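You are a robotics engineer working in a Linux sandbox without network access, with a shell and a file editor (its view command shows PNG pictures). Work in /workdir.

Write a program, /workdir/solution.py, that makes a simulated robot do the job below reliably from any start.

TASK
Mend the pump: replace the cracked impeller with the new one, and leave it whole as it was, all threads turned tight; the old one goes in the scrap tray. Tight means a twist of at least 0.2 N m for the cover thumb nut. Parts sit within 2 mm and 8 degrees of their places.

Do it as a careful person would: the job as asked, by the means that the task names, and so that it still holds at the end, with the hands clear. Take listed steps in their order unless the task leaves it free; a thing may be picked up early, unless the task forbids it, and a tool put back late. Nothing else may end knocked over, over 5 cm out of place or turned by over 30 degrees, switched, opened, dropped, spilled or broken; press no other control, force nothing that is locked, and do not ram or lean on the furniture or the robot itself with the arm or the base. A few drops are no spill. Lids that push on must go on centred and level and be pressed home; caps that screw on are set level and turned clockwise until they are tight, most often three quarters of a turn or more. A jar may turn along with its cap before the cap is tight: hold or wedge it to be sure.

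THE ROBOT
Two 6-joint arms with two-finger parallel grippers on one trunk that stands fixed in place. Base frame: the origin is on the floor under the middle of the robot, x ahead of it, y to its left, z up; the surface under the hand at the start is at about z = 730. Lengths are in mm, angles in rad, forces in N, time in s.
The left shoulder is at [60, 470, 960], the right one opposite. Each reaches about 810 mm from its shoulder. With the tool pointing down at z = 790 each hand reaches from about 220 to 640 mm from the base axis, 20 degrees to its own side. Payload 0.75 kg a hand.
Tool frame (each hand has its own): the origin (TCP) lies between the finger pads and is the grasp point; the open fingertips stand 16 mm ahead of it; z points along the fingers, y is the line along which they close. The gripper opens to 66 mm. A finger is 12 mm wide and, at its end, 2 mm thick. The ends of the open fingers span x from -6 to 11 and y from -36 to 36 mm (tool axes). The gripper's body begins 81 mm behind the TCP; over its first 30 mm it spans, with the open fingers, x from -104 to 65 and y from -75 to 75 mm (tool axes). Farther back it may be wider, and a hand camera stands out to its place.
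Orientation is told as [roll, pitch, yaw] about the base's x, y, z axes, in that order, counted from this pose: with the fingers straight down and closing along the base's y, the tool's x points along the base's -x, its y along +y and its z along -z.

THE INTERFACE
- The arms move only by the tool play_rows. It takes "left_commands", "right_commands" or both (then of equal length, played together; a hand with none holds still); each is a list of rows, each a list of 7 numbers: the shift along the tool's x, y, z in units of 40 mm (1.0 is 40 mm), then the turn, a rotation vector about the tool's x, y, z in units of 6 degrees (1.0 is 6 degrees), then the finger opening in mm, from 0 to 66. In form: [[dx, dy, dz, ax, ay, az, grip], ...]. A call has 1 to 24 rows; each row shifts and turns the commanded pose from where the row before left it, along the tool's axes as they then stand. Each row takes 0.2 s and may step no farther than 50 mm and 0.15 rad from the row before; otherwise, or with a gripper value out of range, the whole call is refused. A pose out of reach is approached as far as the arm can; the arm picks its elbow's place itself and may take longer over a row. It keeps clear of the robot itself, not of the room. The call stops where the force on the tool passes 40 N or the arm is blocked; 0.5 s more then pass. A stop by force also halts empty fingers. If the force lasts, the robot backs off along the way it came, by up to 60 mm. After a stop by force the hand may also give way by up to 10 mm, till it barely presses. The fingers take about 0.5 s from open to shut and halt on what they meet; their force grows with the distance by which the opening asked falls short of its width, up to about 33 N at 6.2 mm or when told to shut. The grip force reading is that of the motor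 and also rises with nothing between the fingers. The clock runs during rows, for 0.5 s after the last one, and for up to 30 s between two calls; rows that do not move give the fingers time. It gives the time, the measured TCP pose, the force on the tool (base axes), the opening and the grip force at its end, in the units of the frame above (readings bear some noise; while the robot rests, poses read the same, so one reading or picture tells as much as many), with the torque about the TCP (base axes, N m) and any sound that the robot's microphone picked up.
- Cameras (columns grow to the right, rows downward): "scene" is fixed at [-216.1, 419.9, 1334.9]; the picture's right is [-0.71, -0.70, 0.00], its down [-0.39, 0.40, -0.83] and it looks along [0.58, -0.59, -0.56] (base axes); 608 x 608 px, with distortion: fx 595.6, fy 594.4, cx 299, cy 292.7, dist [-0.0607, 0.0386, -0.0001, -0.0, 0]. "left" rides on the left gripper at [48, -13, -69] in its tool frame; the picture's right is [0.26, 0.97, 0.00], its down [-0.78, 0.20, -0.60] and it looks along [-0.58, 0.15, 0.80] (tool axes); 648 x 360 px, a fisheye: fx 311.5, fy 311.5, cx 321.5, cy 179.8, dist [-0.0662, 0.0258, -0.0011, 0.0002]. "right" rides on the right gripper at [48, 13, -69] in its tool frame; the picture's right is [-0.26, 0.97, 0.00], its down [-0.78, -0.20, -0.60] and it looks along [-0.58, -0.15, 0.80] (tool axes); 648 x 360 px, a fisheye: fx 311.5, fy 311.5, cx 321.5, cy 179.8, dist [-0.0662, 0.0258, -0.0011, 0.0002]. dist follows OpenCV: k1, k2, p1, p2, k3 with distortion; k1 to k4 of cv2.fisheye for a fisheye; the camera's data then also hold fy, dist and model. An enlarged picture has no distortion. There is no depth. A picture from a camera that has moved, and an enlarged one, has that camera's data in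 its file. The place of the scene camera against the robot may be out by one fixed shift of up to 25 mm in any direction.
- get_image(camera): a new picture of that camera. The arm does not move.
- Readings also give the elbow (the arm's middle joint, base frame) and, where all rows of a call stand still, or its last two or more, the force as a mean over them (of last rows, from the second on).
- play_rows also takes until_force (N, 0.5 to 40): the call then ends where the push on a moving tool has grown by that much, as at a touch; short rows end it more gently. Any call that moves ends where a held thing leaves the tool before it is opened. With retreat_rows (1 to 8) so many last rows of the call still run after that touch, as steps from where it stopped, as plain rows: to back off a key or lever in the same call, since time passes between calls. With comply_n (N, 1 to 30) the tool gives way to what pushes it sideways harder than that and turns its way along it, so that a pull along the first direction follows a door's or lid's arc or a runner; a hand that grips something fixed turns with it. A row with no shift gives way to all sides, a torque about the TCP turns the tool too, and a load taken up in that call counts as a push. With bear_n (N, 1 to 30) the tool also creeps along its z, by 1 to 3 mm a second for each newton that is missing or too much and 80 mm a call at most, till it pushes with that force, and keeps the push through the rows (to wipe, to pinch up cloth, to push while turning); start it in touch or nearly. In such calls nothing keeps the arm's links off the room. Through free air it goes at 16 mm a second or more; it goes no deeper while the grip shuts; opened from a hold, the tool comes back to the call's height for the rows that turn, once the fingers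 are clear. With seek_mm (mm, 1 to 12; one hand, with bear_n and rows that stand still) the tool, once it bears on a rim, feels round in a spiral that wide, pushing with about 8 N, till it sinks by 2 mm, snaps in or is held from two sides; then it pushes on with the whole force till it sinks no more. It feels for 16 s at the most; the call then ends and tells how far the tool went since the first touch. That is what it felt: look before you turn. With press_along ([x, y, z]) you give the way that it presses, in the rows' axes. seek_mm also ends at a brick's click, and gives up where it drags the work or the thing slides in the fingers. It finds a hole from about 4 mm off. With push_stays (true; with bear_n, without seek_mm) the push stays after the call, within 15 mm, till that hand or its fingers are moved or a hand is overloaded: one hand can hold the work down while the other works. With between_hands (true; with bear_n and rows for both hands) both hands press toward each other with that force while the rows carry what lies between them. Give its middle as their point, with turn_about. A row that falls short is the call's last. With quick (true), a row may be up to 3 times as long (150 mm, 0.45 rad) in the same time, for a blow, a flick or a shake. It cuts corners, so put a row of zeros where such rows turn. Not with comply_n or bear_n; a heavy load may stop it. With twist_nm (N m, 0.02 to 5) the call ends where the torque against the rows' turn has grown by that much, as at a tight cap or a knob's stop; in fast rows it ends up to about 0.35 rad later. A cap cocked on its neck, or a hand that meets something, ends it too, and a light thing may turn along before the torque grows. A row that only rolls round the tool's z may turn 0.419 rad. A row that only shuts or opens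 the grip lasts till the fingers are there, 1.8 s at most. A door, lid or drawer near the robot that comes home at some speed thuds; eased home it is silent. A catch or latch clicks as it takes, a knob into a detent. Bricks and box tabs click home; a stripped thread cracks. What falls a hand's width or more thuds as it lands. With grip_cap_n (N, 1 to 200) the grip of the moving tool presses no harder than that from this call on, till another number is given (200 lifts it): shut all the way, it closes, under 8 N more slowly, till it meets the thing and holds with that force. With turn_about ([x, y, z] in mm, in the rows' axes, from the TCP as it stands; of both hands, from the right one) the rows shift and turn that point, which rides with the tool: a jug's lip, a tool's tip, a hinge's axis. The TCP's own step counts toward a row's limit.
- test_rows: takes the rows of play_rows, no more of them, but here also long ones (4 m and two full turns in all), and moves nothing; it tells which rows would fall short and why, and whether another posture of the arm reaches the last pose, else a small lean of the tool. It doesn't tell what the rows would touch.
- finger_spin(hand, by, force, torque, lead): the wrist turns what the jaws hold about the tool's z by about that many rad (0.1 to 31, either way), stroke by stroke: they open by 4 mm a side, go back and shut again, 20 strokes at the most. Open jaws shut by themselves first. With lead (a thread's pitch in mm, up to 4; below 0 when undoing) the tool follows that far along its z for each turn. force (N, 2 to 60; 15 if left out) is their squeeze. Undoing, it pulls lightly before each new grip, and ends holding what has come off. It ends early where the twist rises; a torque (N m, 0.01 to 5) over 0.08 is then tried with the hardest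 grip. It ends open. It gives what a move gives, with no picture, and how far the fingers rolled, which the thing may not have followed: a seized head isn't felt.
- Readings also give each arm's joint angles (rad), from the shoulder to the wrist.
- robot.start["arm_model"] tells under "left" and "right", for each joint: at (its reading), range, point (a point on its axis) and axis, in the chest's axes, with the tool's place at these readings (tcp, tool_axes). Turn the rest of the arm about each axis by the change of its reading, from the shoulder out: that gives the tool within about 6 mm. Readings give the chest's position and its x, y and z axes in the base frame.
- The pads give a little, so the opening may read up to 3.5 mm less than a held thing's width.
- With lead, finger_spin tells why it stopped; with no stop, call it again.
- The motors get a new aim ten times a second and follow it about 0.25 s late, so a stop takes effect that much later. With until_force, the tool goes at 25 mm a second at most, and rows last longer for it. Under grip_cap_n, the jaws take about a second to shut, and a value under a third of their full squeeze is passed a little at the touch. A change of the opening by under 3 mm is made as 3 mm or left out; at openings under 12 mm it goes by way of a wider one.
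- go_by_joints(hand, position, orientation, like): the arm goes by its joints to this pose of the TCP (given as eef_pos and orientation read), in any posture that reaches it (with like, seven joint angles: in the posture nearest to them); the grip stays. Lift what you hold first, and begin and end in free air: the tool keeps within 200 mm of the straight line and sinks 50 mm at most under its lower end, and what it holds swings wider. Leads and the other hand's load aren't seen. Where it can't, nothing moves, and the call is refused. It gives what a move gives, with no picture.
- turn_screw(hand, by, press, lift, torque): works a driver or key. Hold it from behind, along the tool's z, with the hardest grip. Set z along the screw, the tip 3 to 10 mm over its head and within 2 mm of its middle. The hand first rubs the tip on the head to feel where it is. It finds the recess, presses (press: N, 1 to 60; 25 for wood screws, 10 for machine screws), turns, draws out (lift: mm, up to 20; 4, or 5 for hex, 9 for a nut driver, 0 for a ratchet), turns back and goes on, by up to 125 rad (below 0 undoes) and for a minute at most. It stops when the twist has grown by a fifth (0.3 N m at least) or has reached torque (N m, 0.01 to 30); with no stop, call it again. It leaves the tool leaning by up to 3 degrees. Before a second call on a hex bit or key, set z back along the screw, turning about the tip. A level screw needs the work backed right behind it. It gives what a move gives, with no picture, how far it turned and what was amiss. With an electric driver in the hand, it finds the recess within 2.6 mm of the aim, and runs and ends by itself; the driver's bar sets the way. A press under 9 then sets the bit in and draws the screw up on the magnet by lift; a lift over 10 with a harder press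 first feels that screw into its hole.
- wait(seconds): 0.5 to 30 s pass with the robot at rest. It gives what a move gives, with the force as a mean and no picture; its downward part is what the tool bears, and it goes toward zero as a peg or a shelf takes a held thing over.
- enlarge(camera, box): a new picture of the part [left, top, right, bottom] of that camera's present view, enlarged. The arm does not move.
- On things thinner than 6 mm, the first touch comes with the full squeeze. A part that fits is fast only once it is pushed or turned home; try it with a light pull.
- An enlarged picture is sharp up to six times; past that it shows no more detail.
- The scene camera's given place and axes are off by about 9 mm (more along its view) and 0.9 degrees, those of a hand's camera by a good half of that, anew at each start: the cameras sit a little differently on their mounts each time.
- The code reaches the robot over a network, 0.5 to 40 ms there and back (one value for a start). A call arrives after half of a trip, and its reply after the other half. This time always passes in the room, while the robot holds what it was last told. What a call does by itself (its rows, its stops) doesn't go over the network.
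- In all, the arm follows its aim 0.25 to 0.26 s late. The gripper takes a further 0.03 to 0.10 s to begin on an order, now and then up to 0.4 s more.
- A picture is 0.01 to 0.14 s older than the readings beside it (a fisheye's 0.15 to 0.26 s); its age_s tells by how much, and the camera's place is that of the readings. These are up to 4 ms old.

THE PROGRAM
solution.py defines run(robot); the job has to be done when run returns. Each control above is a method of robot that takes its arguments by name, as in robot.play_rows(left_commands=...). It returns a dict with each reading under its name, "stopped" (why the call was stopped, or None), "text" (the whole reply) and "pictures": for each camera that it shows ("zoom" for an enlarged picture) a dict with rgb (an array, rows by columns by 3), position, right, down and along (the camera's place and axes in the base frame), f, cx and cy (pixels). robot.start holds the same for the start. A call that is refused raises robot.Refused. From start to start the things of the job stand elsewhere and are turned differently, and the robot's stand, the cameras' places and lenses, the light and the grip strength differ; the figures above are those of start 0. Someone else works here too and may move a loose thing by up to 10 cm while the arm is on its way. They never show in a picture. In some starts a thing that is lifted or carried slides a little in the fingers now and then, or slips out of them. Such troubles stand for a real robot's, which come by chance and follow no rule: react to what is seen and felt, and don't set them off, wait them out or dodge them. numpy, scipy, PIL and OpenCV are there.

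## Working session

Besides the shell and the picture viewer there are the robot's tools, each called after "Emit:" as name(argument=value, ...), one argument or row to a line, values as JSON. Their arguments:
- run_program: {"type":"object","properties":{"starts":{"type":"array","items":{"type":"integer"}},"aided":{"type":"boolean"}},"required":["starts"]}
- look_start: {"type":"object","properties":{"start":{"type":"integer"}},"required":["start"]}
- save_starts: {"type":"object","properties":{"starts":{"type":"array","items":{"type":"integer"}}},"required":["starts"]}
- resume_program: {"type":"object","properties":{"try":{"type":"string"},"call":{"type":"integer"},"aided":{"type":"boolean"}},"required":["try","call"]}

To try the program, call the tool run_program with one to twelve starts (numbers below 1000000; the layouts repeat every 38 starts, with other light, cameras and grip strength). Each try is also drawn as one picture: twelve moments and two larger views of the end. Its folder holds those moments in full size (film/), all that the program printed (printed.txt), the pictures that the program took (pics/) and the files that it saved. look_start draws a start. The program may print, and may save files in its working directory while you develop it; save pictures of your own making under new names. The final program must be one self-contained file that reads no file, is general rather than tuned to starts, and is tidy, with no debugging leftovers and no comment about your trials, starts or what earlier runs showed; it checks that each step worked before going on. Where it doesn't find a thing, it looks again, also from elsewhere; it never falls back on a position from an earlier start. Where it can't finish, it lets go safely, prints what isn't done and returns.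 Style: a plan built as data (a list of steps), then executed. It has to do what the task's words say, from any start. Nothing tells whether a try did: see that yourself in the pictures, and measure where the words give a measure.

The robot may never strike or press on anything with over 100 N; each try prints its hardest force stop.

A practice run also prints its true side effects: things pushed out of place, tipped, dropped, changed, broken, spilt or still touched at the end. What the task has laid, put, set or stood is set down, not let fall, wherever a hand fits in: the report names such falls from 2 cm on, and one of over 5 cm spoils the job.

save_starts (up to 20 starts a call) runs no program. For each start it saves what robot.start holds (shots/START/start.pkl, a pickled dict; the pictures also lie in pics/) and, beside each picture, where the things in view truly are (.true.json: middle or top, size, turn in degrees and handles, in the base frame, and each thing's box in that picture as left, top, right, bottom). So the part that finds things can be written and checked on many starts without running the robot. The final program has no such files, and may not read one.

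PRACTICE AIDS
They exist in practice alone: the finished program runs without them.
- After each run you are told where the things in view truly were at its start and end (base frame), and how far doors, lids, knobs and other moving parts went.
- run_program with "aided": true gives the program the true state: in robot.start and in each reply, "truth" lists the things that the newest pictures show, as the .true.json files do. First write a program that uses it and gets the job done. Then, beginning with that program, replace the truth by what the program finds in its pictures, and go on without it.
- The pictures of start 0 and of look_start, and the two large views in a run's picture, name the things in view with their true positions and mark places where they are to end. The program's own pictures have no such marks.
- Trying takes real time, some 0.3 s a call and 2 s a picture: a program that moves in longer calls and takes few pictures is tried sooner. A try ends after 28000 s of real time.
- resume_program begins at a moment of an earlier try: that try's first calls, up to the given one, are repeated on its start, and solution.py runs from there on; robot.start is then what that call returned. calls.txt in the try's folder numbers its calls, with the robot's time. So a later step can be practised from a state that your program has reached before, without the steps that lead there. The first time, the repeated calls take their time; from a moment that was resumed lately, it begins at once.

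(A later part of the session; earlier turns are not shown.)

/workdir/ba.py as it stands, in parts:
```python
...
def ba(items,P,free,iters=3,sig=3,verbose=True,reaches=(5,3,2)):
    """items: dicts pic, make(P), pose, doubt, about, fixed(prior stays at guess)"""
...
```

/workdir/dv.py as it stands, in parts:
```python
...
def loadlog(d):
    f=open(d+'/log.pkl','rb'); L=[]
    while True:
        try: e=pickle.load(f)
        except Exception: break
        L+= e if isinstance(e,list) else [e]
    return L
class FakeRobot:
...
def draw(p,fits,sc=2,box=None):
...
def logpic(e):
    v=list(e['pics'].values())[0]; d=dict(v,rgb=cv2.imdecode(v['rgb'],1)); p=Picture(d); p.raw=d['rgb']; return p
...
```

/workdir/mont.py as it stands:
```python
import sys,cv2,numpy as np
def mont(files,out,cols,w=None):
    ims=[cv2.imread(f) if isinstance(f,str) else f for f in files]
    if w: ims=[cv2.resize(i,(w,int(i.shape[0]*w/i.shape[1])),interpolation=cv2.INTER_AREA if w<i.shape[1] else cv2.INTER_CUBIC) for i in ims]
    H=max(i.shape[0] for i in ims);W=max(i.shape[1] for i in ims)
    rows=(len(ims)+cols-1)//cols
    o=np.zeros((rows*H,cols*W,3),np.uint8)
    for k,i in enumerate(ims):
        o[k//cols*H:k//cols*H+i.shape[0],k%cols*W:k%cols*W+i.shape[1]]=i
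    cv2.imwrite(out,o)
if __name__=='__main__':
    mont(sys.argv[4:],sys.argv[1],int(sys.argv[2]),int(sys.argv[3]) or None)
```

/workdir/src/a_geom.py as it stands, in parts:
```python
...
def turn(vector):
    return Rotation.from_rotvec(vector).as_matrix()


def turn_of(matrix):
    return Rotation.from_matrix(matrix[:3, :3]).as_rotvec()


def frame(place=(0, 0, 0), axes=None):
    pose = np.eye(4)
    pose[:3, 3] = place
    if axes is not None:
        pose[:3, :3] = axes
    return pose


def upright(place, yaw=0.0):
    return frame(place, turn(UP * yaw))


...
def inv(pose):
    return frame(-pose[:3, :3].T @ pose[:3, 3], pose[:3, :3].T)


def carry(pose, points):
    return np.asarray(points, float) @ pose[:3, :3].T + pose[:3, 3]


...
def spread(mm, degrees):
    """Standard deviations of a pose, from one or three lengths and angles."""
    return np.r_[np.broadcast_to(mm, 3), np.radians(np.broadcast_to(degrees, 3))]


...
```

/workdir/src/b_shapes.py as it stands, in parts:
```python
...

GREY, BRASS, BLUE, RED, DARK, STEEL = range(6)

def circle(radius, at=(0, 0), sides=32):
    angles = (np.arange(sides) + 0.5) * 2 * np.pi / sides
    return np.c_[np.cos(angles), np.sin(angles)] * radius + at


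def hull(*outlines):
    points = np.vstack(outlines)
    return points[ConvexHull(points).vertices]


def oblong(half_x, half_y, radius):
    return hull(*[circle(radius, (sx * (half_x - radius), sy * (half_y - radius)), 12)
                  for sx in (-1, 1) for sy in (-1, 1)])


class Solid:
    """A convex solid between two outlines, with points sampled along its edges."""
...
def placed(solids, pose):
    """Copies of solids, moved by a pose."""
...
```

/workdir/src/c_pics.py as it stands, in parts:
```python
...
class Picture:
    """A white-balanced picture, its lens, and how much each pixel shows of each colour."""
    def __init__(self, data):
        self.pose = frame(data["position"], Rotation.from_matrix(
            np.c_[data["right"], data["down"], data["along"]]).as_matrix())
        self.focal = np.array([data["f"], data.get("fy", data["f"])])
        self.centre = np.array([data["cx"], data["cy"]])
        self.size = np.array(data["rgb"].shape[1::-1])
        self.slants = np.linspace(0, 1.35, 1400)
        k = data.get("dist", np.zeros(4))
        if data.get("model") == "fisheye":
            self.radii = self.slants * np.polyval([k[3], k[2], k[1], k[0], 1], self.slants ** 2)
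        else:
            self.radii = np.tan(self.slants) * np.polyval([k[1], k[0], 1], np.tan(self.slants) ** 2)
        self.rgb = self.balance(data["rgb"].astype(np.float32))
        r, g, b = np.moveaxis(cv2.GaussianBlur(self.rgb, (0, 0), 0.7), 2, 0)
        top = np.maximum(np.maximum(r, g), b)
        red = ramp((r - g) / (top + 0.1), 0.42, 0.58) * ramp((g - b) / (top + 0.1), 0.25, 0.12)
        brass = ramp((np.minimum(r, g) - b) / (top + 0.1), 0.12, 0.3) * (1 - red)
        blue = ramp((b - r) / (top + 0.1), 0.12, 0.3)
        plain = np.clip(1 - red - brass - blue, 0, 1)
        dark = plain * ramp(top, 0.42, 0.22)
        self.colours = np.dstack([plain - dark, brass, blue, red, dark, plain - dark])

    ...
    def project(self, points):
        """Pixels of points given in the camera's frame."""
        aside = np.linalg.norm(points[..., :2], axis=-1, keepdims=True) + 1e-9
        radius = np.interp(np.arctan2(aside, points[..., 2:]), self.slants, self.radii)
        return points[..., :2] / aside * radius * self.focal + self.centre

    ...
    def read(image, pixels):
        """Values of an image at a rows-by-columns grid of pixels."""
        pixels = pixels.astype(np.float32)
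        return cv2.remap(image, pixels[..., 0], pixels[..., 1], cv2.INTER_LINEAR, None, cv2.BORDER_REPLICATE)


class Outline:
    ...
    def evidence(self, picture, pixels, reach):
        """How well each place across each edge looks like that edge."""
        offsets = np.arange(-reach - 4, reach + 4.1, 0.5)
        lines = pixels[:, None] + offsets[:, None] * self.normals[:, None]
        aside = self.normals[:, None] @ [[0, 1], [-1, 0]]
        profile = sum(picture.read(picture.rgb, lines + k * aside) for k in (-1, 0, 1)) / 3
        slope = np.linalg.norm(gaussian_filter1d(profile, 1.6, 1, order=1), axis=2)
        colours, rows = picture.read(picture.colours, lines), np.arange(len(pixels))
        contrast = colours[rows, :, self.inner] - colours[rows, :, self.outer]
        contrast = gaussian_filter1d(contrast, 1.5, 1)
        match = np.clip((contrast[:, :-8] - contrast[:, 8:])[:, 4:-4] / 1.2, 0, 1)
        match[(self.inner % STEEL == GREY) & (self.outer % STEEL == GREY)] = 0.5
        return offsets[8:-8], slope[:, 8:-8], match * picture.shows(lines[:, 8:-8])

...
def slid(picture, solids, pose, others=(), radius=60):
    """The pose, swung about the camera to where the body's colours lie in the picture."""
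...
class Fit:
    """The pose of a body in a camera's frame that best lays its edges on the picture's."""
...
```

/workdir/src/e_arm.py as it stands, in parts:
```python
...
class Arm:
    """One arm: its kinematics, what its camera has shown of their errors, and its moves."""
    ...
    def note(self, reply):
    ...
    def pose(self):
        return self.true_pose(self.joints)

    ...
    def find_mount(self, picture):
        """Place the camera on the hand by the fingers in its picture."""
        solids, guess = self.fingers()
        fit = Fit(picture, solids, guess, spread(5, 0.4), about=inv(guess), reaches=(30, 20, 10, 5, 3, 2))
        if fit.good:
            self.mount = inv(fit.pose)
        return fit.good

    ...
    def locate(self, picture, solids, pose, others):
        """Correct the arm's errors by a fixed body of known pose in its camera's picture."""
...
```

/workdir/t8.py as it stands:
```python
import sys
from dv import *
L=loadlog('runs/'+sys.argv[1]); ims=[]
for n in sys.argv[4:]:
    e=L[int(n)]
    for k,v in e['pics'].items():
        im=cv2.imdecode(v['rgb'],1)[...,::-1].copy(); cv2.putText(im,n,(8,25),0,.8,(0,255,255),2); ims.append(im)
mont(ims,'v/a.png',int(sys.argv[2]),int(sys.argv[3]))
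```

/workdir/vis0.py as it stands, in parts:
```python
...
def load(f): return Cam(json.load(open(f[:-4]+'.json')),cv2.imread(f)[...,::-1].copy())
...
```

View /workdir/v/a.png

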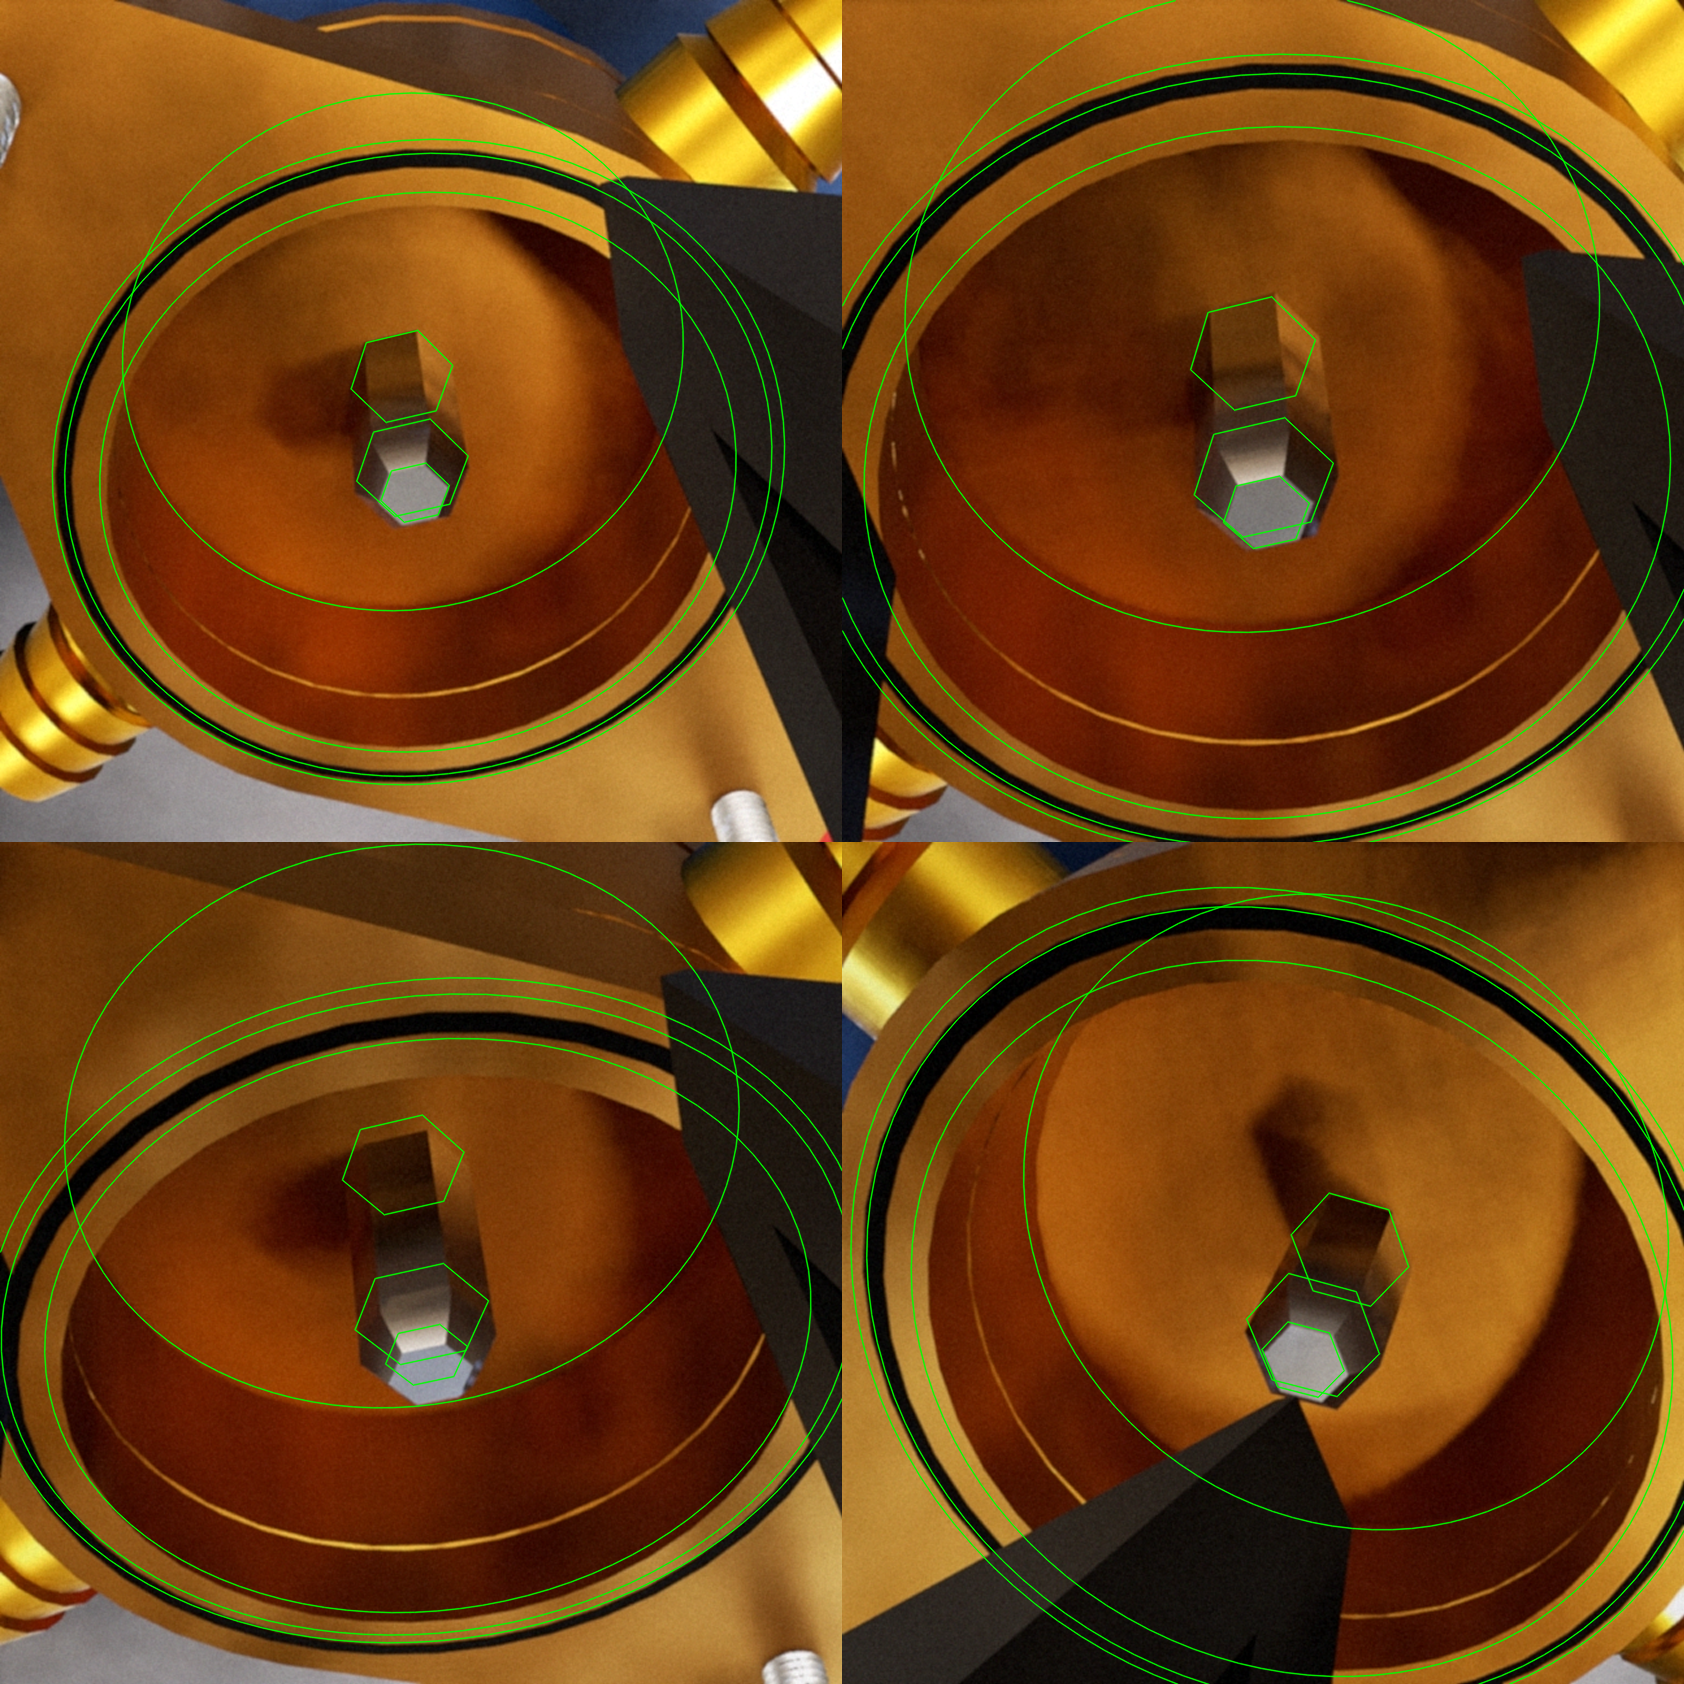

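```bash
cd /workdir && cat > t10.py <<'E'
from dv import *
L=loadlog('runs/020_start0')
for e,f in zip(L,L[1:]):
    if e['name']=='get_image' and f['name']=='enlarge':
        p,z=logpic(e),logpic(f); v=list(e['pics'].values())[0]
        g=np.stack(np.meshgrid(np.arange(z.size[0]),np.arange(z.size[1])),-1)
        rays=z.rays(g)@(inv(p.pose)@z.pose)[:3,:3].T
        w=p.read(p.rgb,p.project(rays)).sum(2); k=z.focal[0]/p.focal[0]
        zz=cv2.GaussianBlur(z.rgb.sum(2),(0,0),k*.6)
        M=np.eye(2,3,dtype=np.float32)
        try: cv2.findTransformECC(zz,w,M,cv2.MOTION_TRANSLATION)
        except Exception: pass
        prev=L[e['n']-1]
        print(e['n'],'shift px',M[:,2]/k,'age',v.get('age_s'),'cam moved',np.linalg.norm(p.pose[:3,3]-z.pose[:3,3]).round(2),'prev',prev['name'])
print([k for k in v if k!='rgb'])
E
python3 t10.py
```

```text
104 shift px [-0.4   0.14] age 0.212 cam moved 0.14 prev play_rows
126 shift px [ 0.69 -0.05] age 0.236 cam moved 0.1 prev play_rows
129 shift px [-0.54  0.13] age 0.217 cam moved 0.0 prev play_rows
132 shift px [-0.53  0.14] age 0.217 cam moved 0.24 prev play_rows
135 shift px [-0.85 -1.73] age 0.25 cam moved 0.0 prev play_rows
148 shift px [-0.55 -0.54] age 0.234 cam moved 0.1 prev play_rows
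157 shift px [-0.21 -0.54] age 0.223 cam moved 0.14 prev play_rows
161 shift px [ 0.29 -0.35] age 0.226 cam moved 0.0 prev play_rows
164 shift px [-1.01 -0.49] age 0.226 cam moved 0.54 prev play_rows
167 shift px [-1.24 -3.41] age 0.24 cam moved 0.1 prev play_rows
170 shift px [-0.72 -0.35] age 0.245 cam moved 0.0 prev play_rows
173 shift px [-0.77 -0.53] age 0.239 cam moved 0.22 prev play_rows
176 shift px [-0.38 -0.6 ] age 0.229 cam moved 0.1 prev play_rows
179 shift px [0.56 2.52] age 0.243 cam moved 0.14 prev play_rows
187 shift px [-0.58 -0.42] age 0.227 cam moved 0.0 prev play_rows
199 shift px [-0.57 -0.4 ] age 0.219 cam moved 0.1 prev play_rows
218 shift px [-0.62 -0.45] age 0.222 cam moved 0.1 prev play_rows
239 shift px [-0.79 -0.9 ] age 0.199 cam moved 0.1 prev play_rows
250 shift px [-0.57 -0.39] age 0.196 cam moved 0.0 prev play_rows
256 shift px [-0.65 -0.69] age 0.192 cam moved 0.1 prev get_image
315 shift px [-0.58 -0.62] age 0.198 cam moved 0.0 prev play_rows
325 shift px [-0.6  -0.55] age 0.184 cam moved 0.1 prev play_rows
337 shift px [-0.63 -0.73] age 0.188 cam moved 0.0 prev play_rows
['position', 'right', 'down', 'along', 'f', 'cx', 'cy', 'fy', 'dist', 'model', 'age_s']
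```

```bash
cd /workdir && python3 t8.py 020_start0 3 648 239 242 250 256 315 337 223 225 227; cp v/a.png v/b.png; python3 t8.py 020_start0 4 480 240 251 257 338
```

```text
(no output)
```

View /workdir/v/b.png

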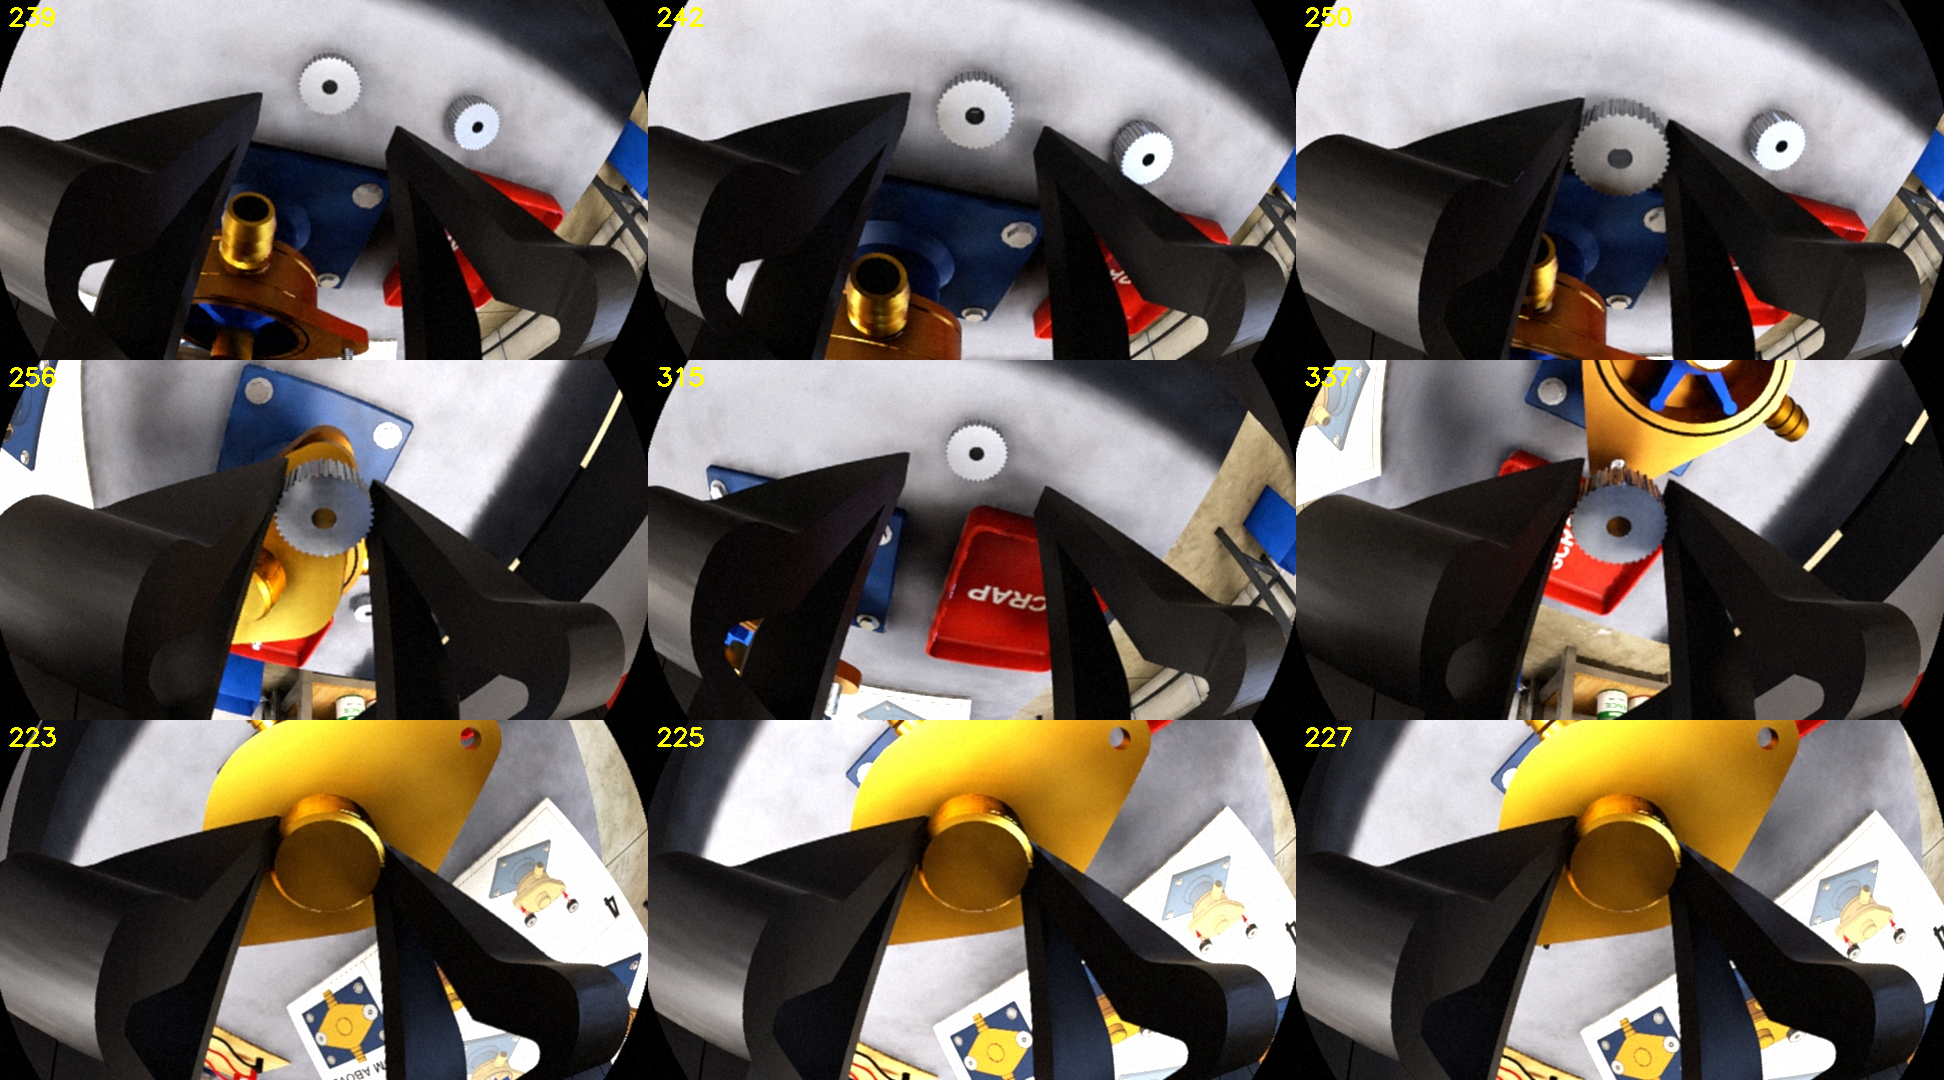

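View /workdir/v/a.png

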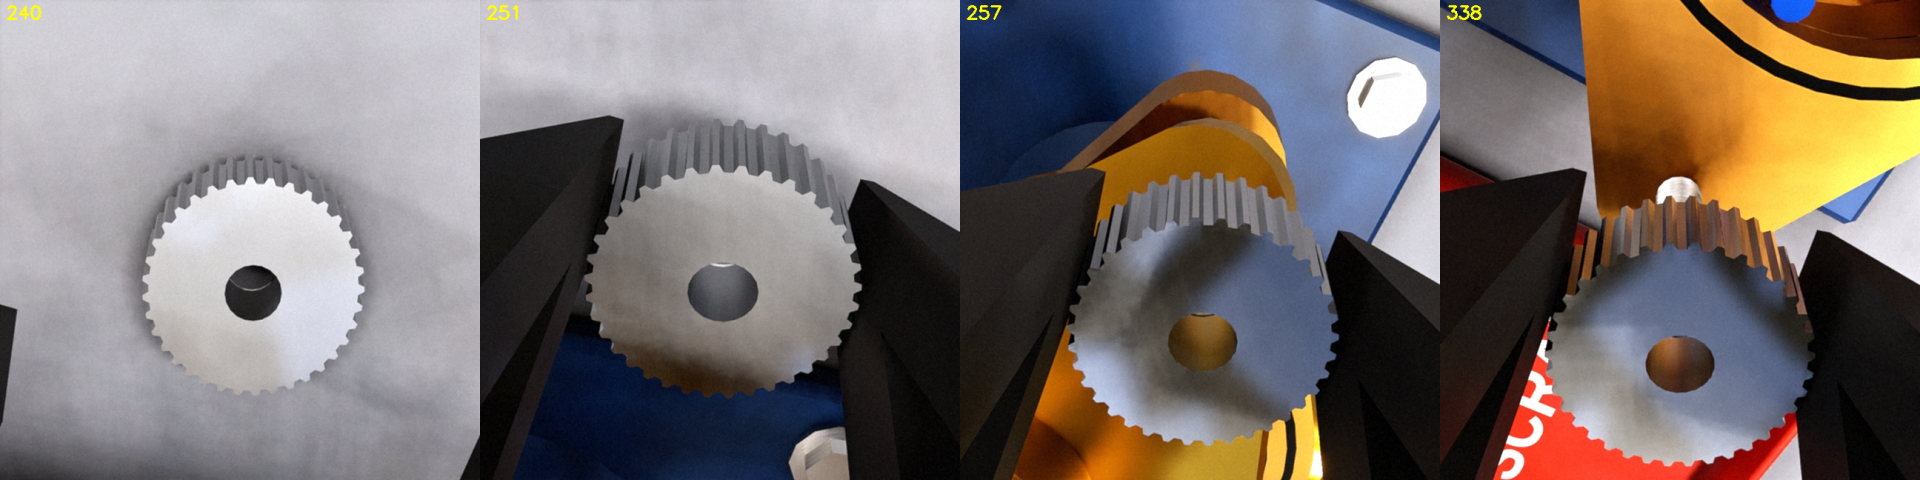

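```bash
cd /workdir && cat ba.py | head -40; sed -i 's/self.centre = np.array(\[data\["cx"\], data\["cy"\]\])/self.centre = np.array([data["cx"], data["cy"]]) - 0.5/' src/c_pics.py; grep -n "self.centre =" src/c_pics.py
cat > t11.py <<'E'
from dv import *
L=loadlog('runs/020_start0')
def imp(P):
    g=lambda k,v:P.get(k,v); S=[Solid(BLUE,circle(g('core',11.5)),g('c0',0),g('c1',28),step=1),Solid(BRASS,circle(g('hub',9)),28,g('h1',42.5),step=1),Solid(BRASS,circle(g('hub',9)),g('h1',42.5),44,circle(g('h2',7.5)),step=1)]
    for k in range(6):
        T=upright((0,0,0),k*np.pi/3); w0,w1=g('w0',2.5),g('w1',1.5)
        S+=[Solid(BLUE,np.array([[10,-w0],[26,-w1],[26,w1],[10,w0]]),g('v0',0),g('v1',28),pose=T,step=1),Solid(BLUE,circle(g('br',2.3),(g('bx',26.7),0),16),g('v0',0),g('v1',28),pose=T,step=1)]
    return S
def make(P): return imp(P)
V=[]
for n in(174,177,180,188):
    z=logpic(L[n]); t=[t for t in L[n]['r']['truth'] if t['name']=='new impeller'][0]
    pose=inv(z.pose)@upright(np.array(t['centre'])-[0,0,22],np.radians(t['yaw']))
    S=imp({}); pose=slid(z,S,pose,radius=140)
    f=Fit(z,S,pose,spread(15,5),about=frame((0,0,22)),reaches=(30,20,14,10,8,5,3)); print(n,f.support,f.seen); V.append([z,f.pose,f])
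from scipy.optimize import least_squares
mont([draw(z,[f],1) for z,_,f in V],'v/a.png',2); pickle.dump(V,open('z.pkl','wb'))
E
python3 t11.py
```

```text
from dv import *
from scipy.spatial import cKDTree
def ba(items,P,free,iters=3,sig=3,verbose=True,reaches=(5,3,2)):
    """items: dicts pic, make(P), pose, doubt, about, fixed(prior stays at guess)"""
    P=dict(P)
    for it in range(iters):
        n=len(free); H=np.eye(n)/sig**2; b=np.zeros(n); cache={}; sup=[];rms=[]
        for I in items:
            key=I.get('key',0)
            if key not in cache: cache[key]=[I['make'](P)]+[I['make']({**P,k:P[k]+0.1}) for k in free]
            Ms=cache[key]; p=I['pic']; ab=I.get('about',np.eye(4))
            F=Fit(p,Ms[0],I['pose'],I['doubt'],I.get('others',()),ab,I.get('reaches',reaches)); I['fit']=F
            if not I.get('fixed'): I['pose']=F.pose
            sup.append(F.support)
            e=F.edges; px=p.project(carry(F.pose,e.points)); now=np.sum(px*e.normals,1)
            Jp=np.stack([(np.sum(p.project(carry(F.pose@ab@nudge(s)@inv(ab),e.points))*e.normals,1)-now)/s.sum() for s in np.diag(spread(.01,.01))],1)
            Jm=[]
            S0=np.vstack([s.samples for s in Ms[0]]); own=np.concatenate([np.full(len(s.samples),i) for i,s in enumerate(Ms[0])])
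            idx=cKDTree(S0[:,:3]).query(e.points)[1]; ft=lambda S,o:np.c_[S[:,:3],S[:,3:12]*5,o*100]
            for M in Ms[1:]:
                S1=np.vstack([s.samples for s in M]); o1=np.concatenate([np.full(len(s.samples),i) for i,s in enumerate(M)])
                j=cKDTree(ft(S1,o1)).query(ft(S0,own)[idx])[1]; d=S1[j,:3]-e.points; t=S1[j,3:6]; d-=t*np.sum(d*t,1)[:,None]
                d[np.linalg.norm(d,axis=1)>0.4]=0
                Jm.append((np.sum(p.project(carry(F.pose,e.points+d))*e.normals,1)-now)/0.1)
            Jm=np.array(Jm).T; w=e.weights*F.clear/(1+(F.misses/1.5)**2)**2/2
            rms.append(np.sqrt(np.sum(w*F.misses**2)/w.sum()))
            pr=np.diag(1/I['doubt']**2); six=six_of(inv(ab)@inv(I['pose'])@F.pose@ab)
            A=Jp.T@(w[:,None]*Jp)+pr; B=Jp.T@(w[:,None]*Jm); gp=Jp.T@(w*F.misses)-pr@six
            H+=Jm.T@(w[:,None]*Jm)-B.T@np.linalg.solve(A,B); b+=Jm.T@(w*F.misses)-B.T@np.linalg.solve(A,gp)
        d=np.linalg.solve(H,b)
        for k,x in zip(free,d): P[k]=round(P[k]+x,2)
        if verbose: print('sup',np.mean(sup).round(3),'rms',np.mean(rms).round(3),{k:float(P[k]) for k in free})
    print('sd',dict(zip(free,np.sqrt(np.diag(np.linalg.inv(H))).round(2).tolist())))
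    return P
def tool_of(r,h): return frame(r[h+'_eef_pos'],Rotation.from_euler('xyz',r[h+'_orientation']).as_matrix()@FINGERS_DOWN)
15:        self.centre = np.array([data["cx"], data["cy"]]) - 0.5
174 0.7939159926305053 489.5328450971051
177 0.7451706929808822 493.92159181193153
180 0.7810743444106061 491.22043633232136
188 0.17203573316448825 413.86238648986756
```

View /workdir/v/a.png

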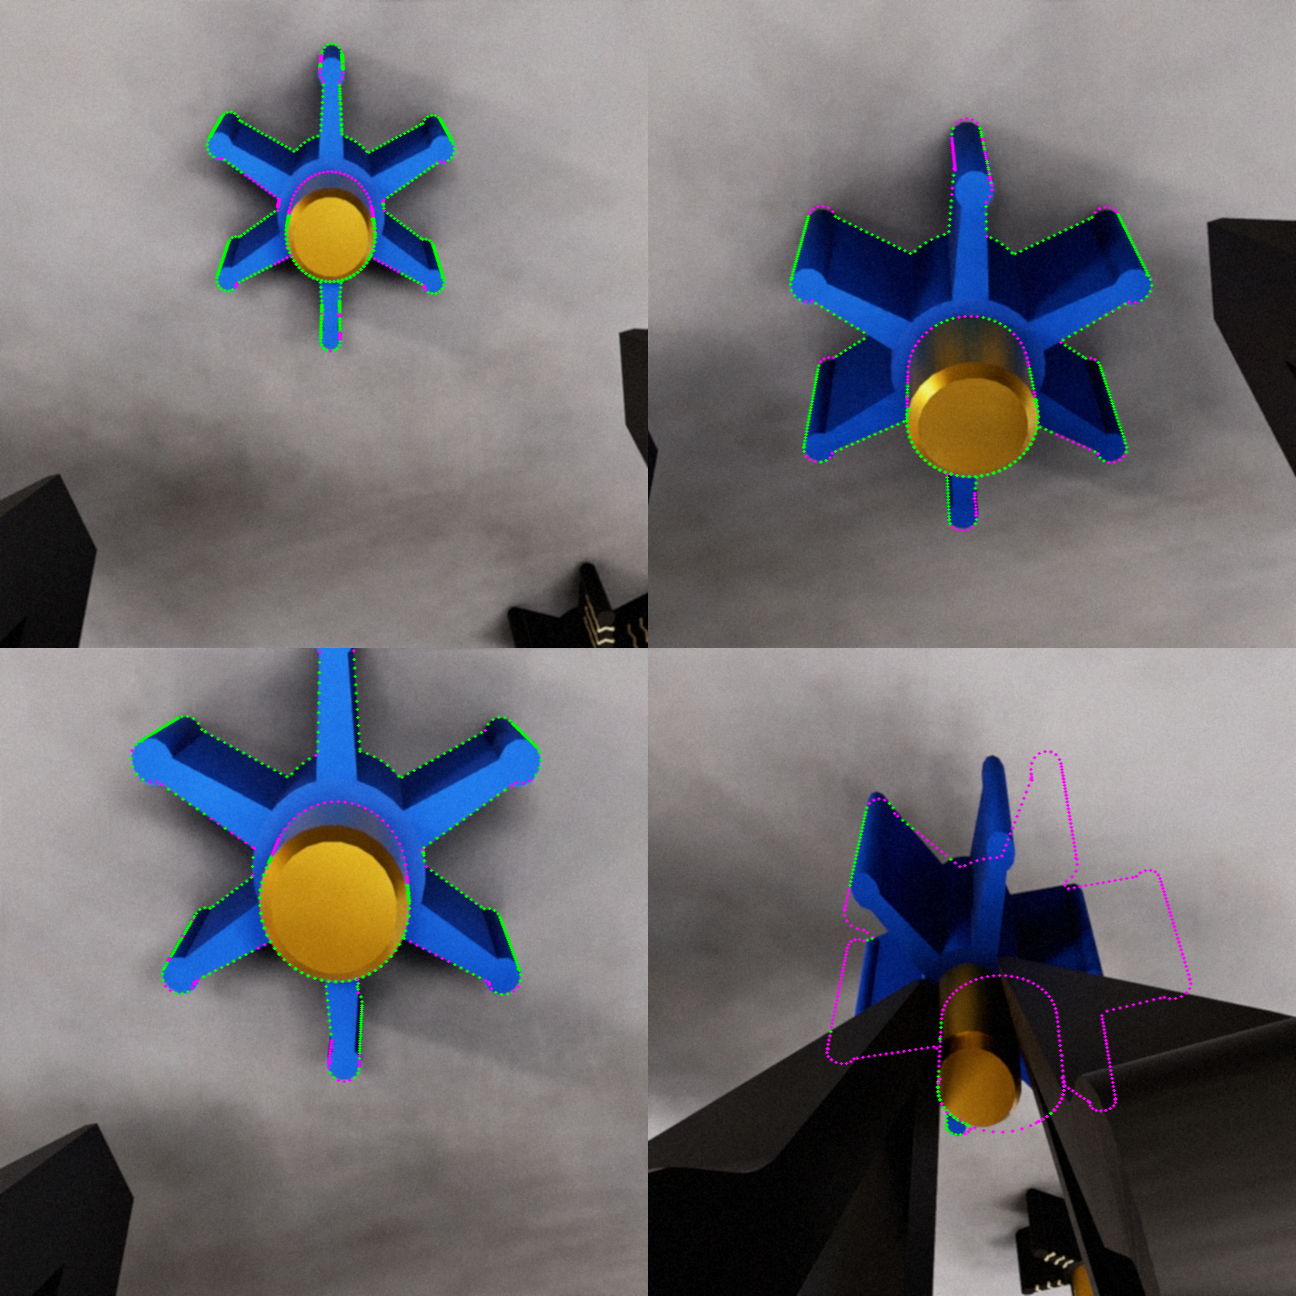

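```bash
cd /workdir && cat > t12.py <<'E'
from ba import *
exec(open('t11.py').read().split('V=[]')[0].replace("from dv import *",""))
V=pickle.load(open('z.pkl','rb'))
items=[dict(pic=z,make=make,pose=p,doubt=spread(10,5),about=frame((0,0,22)),reaches=(8,5,4)) for z,p,f in V[:3]]
P=ba(items,dict(core=11.5,hub=9,h1=42.5,w0=2.5,w1=1.5,br=2.3,bx=26.7,v0=0,v1=28,c0=0),['core','hub','h1','w0','w1','br','v0','v1'],iters=4)
z=logpic(L[188]); cv2.imwrite('v/a.png',cv2.resize(np.clip(z.raw[60:420,160:520,::-1]*2.,0,255).astype(np.uint8),None,fx=2.5,fy=2.5,interpolation=cv2.INTER_CUBIC))
E
python3 t12.py
```

```text
sup 0.776 rms 0.515 {'core': 11.55, 'hub': 9.07, 'h1': 42.75, 'w0': 2.71, 'w1': 1.61, 'br': 2.48, 'v0': 0.51, 'v1': 27.6}
sup 0.844 rms 0.362 {'core': 11.58, 'hub': 9.09, 'h1': 42.91, 'w0': 2.74, 'w1': 1.62, 'br': 2.55, 'v0': 0.54, 'v1': 27.63}
sup 0.852 rms 0.324 {'core': 11.59, 'hub': 9.1, 'h1': 42.96, 'w0': 2.74, 'w1': 1.61, 'br': 2.57, 'v0': 0.49, 'v1': 27.66}
sup 0.848 rms 0.314 {'core': 11.6, 'hub': 9.1, 'h1': 42.97, 'w0': 2.74, 'w1': 1.61, 'br': 2.58, 'v0': 0.46, 'v1': 27.68}
sd {'core': 0.05, 'hub': 0.02, 'h1': 0.25, 'w0': 0.04, 'w1': 0.03, 'br': 0.02, 'v0': 0.25, 'v1': 0.21}
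```

View /workdir/v/a.png

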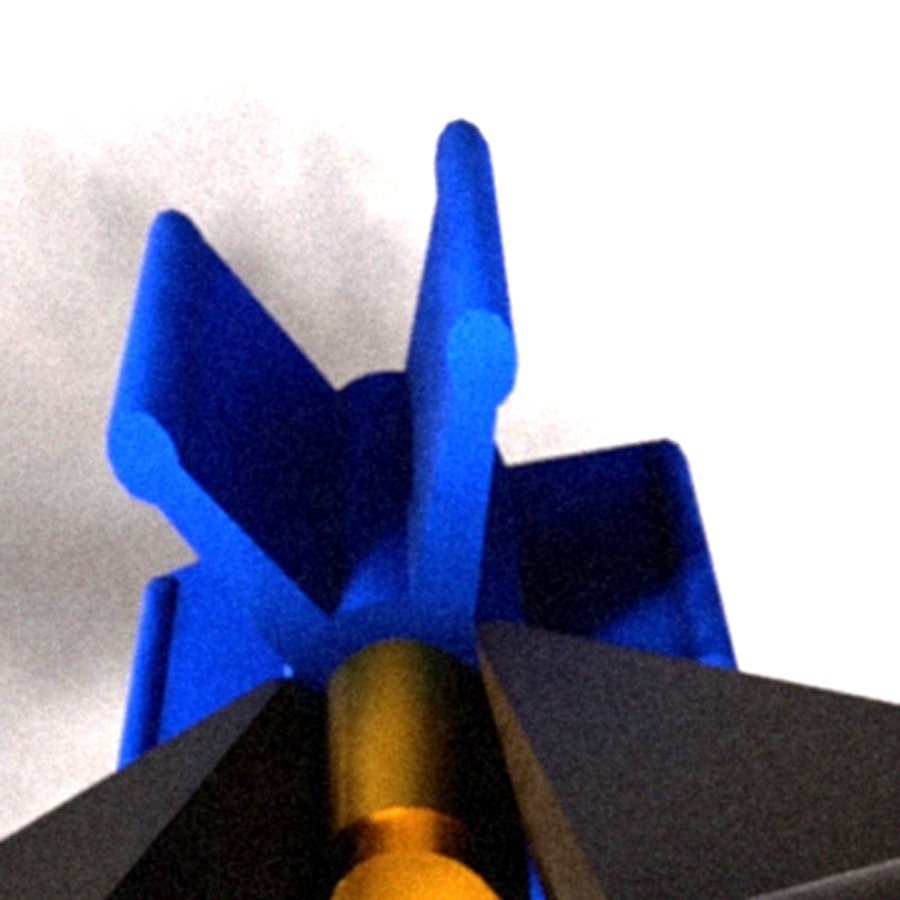

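```bash
cd /workdir && cp src/d_models.py d_models_old.py && cat > src/d_models.py <<'E'
# ---------------------------------------------------------------- the parts

BENCH = 730.0
STUD_Y = 54.0
FLANGE_Z = 80.0
LOZENGE = hull(circle(38, sides=64), circle(11, (0, STUD_Y)), circle(11, (0, -STUD_Y)))


def spot(colour, radius, height, at=(0, 0), **options):
    """A flat disc, such as a hole seen from above."""
    return Solid(colour, circle(radius, at, 48 if radius > 10 else 16), height - 0.01, height, **options)


def make_pump():
    solids = [Solid(BLUE, oblong(55.7, 71, 2.5), 0, 3.3),
              Solid(BLUE, circle(24), 3, 45, sure=0),
              Solid(BRASS, circle(37.9, sides=48), 45, 72, sure=0.5),
              Solid(BRASS, LOZENGE, 70.4, FLANGE_Z),
              spot(DARK, 34.8, FLANGE_Z + 0.02), spot(BRASS, 33.3, FLANGE_Z + 0.04)]
    for side in (-1, 1):
        port = frame((0, 0, 60.5), turn([0, side * np.pi / 2, 0]))
        solids += [Solid(BRASS, circle(9.1, sides=16), 30, 65.3, pose=port, sure=0.3),
                   Solid(STEEL, circle(3, (0, side * STUD_Y), 12), FLANGE_Z, 95, sure=0.5, step=0.7),
                   Solid(STEEL, circle(8.5, (side * 41.4, 56.5), 20), 3, 7.7),
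                   Solid(STEEL, circle(8.5, (side * 41.4, -56.5), 20), 3, 7.7)]
    return solids


def make_cover():
    return [Solid(BRASS, LOZENGE, 0, 5), Solid(BRASS, circle(15), 5, 20.5),
            *[spot(MIRROR, 3.7, 5.02, (0, side * STUD_Y), step=0.7) for side in (-1, 1)]]


def make_nut():
    return [Solid(MIRROR, circle(12.7), 0, 14, step=1), spot(DARK, 3.2, 14.02, step=0.5)]


def make_impeller(colour):
    solids = [Solid(colour, circle(11.5), 0, 27.5), Solid(BRASS, circle(9), 27.5, 42.7, step=1),
              Solid(BRASS, circle(9), 42.7, 44, circle(7.6), step=1)]
    blade = np.array([[10, -2.7], [26, -1.6], [26, 1.6], [10, 2.7]])
    for k in range(6):
        pose = upright((0, 0, 0), (k + 0.5) * np.pi / 3)
        solids += [Solid(colour, outline, 0, 27.5, pose=pose) for outline in (blade, circle(2.5, (26.5, 0), 10))]
    return solids


def make_tray():
    return [Solid(RED, oblong(50, 60, 6), 0, 22, step=3)]


def make_fingers(opening):
    fingers = []
    for side in (-1, 1):
        def section(back, front, inner, outer):
            low, high = np.sort(side * (opening / 2 + np.array([inner, outer])))
            return np.array([[back, low], [front, low], [front, high], [back, high]])

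        knuckle = section(-11.9, 15, 2.8, 14.6)
        tip = Solid(DARK, knuckle, -15, 16, section(-1.25, 8.75, 0, 1.5), step=0.7)
        tip.samples[tip.samples[:, 2] < -10, 12] = 0
        fingers += [tip, Solid(DARK, section(-20, 22, 4, 32), -50, -15, knuckle, sure=0, step=50),
                    Solid(DARK, section(-22, 26, 8, 44), -81, -50, section(-20, 22, 4, 32), sure=0, step=50)]
    return fingers
E
python3 - <<'E'
s=open('/workdir/src/b_shapes.py').read()
s=s.replace("GREY, BRASS, BLUE, RED, DARK, STEEL = range(6)","GREY, BRASS, BLUE, RED, DARK, STEEL, MIRROR = range(7)   # steel looks grey; a mirror may look like anything")
open('/workdir/src/b_shapes.py','w').write(s)
s=open('/workdir/src/c_pics.py').read()
s=s.replace("self.colours = np.dstack([plain - dark, brass, blue, red, dark, plain - dark])","self.colours = np.dstack([plain - dark, brass, blue, red, dark, plain - dark, plain - dark])")
s=s.replace("        match[(self.inner % STEEL == GREY) & (self.outer % STEEL == GREY)] = 0.5\n","        vague = (self.inner == MIRROR) | (self.outer == MIRROR) | (self.inner % STEEL + self.outer % STEEL == GREY)\n        match[vague] = 0.5 + match[vague] / 2\n")
open('/workdir/src/c_pics.py','w').write(s)
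E
cat >> dv.py <<'E'
def fake(L):
    R=FakeRobot.__new__(FakeRobot); R.start=dict(L[0]['r']); R.start['pictures']={k:dict(v,rgb=cv2.imdecode(v['rgb'],1)) for k,v in L[0]['pics'].items()}; return R
def tpose(t): return upright(np.array(t['centre'])-[0,0,t['size'][2]/2],np.radians(t['yaw']+90))
E
cat > t9.py <<'E'
from dv import *
L=loadlog('runs/020_start0'); R=fake(L)
a=Arm(R,'right'); a.find_mount(Picture(R.start['pictures']['right'])); W=frame((350,45,730)); O=make_pump(); I=make_impeller(BLUE); K=make_impeller(DARK)
ims=[]; hold=None
for e in L[120:220]:
    if e['name']=='play_rows': a.note(e['r'])
    if e['name']=='get_image' and 'right' in e['pics']:
        p=logpic(e); n=e['n']; t0=time.time()
        if n in(126,129,132,135,138,161,164,167,170):
            f=a.locate(p,O+(placed(K,frame((0,0,52))) if n<140 else []),W,[a.fingers()]); print(n,round(f.support,2),int(f.seen),round(time.time()-t0,2))
            if n in(138,164): ims.append(draw(p,[f],1))
        if n in(187,191,193,199,207):
            t=[t for t in e['r']['truth'] if t['name']=='new impeller'][0]
            if hold is None: hold=inv(a.pose)@tpose(t)
            oth=[a.fingers()]+([(O,inv(a.camera)@W)] if n>190 else [])
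            g=inv(a.mount)@hold
            if n==187: g=slid(p,I,g,oth)
            h=Fit(p,I,g,spread(3,3),oth,frame((0,0,36)),(14,8,5,3,2)); hold=a.mount@h.pose; fs=[h]
            if n>190: f=a.locate(p,O,W,[a.fingers(),(I,h.pose)]); fs.append(f)
            rel=inv(W)@a.pose@hold
            print(n,[round(x.support,2) for x in fs],'hold',hold[:3,3],'foot',rel[:3,3],'rot',np.degrees(turn_of(rel)),'centre',carry(rel,(0,0,22)),t['centre'],t['yaw'],t['tilt'],round(time.time()-t0,2))
            ims.append(draw(p,fs,1))
mont(ims[:2]+ims[3:],'v/a.png',2,900)
E
python3 t9.py
```

```text
126 0.59 701 1.69
129 0.49 740 0.28
132 0.37 690 0.26
135 0.54 670 0.28
138 0.44 452 0.23
161 0.49 554 0.12
164 0.44 586 0.13
167 0.59 590 0.13
170 0.55 641 0.12
187 [np.float64(0.35)] hold [ 5.28 -2.92 44.9 ] foot [ -73.87 -247.7    41.87] rot [   1.1     1.18 -139.26] centre [ -74.06 -248.14   63.87] [274.0, -204.0, 793.0] 128.0 2 0.25
191 [np.float64(0.37), np.float64(0.54)] hold [ 4.75 -2.46 46.7 ] foot [  4.77   1.75 114.11] rot [  -0.89    0.91 -116.16] centre [  5.17   1.66 136.11] [354.0, 46.0, 867.0] 151.0 1 0.29
193 [np.float64(0.34), np.float64(0.49)] hold [ 4.43 -2.23 47.43] foot [ 4.87  2.7  90.76] rot [  -2.01    1.3  -115.31] centre [  5.64   2.69 112.75] [354.0, 45.0, 844.0] 151.0 1 0.29
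199 [np.float64(0.37), np.float64(0.43)] hold [ 4.18 -0.44 47.55] foot [-0.86  4.02 90.65] rot [  -3.03    4.02 -114.79] centre [  0.67   3.45 112.59] [350.0, 46.0, 844.0] 150.0 1 0.29
207 [np.float64(0.39), np.float64(0.53)] hold [ 3.88 -1.27 48.39] foot [ 2.37  6.13 75.07] rot [  -0.44    2.99 -114.07] centre [ 3.01  5.4  97.05] [352.0, 47.0, 830.0] 150.0 0 0.29
```

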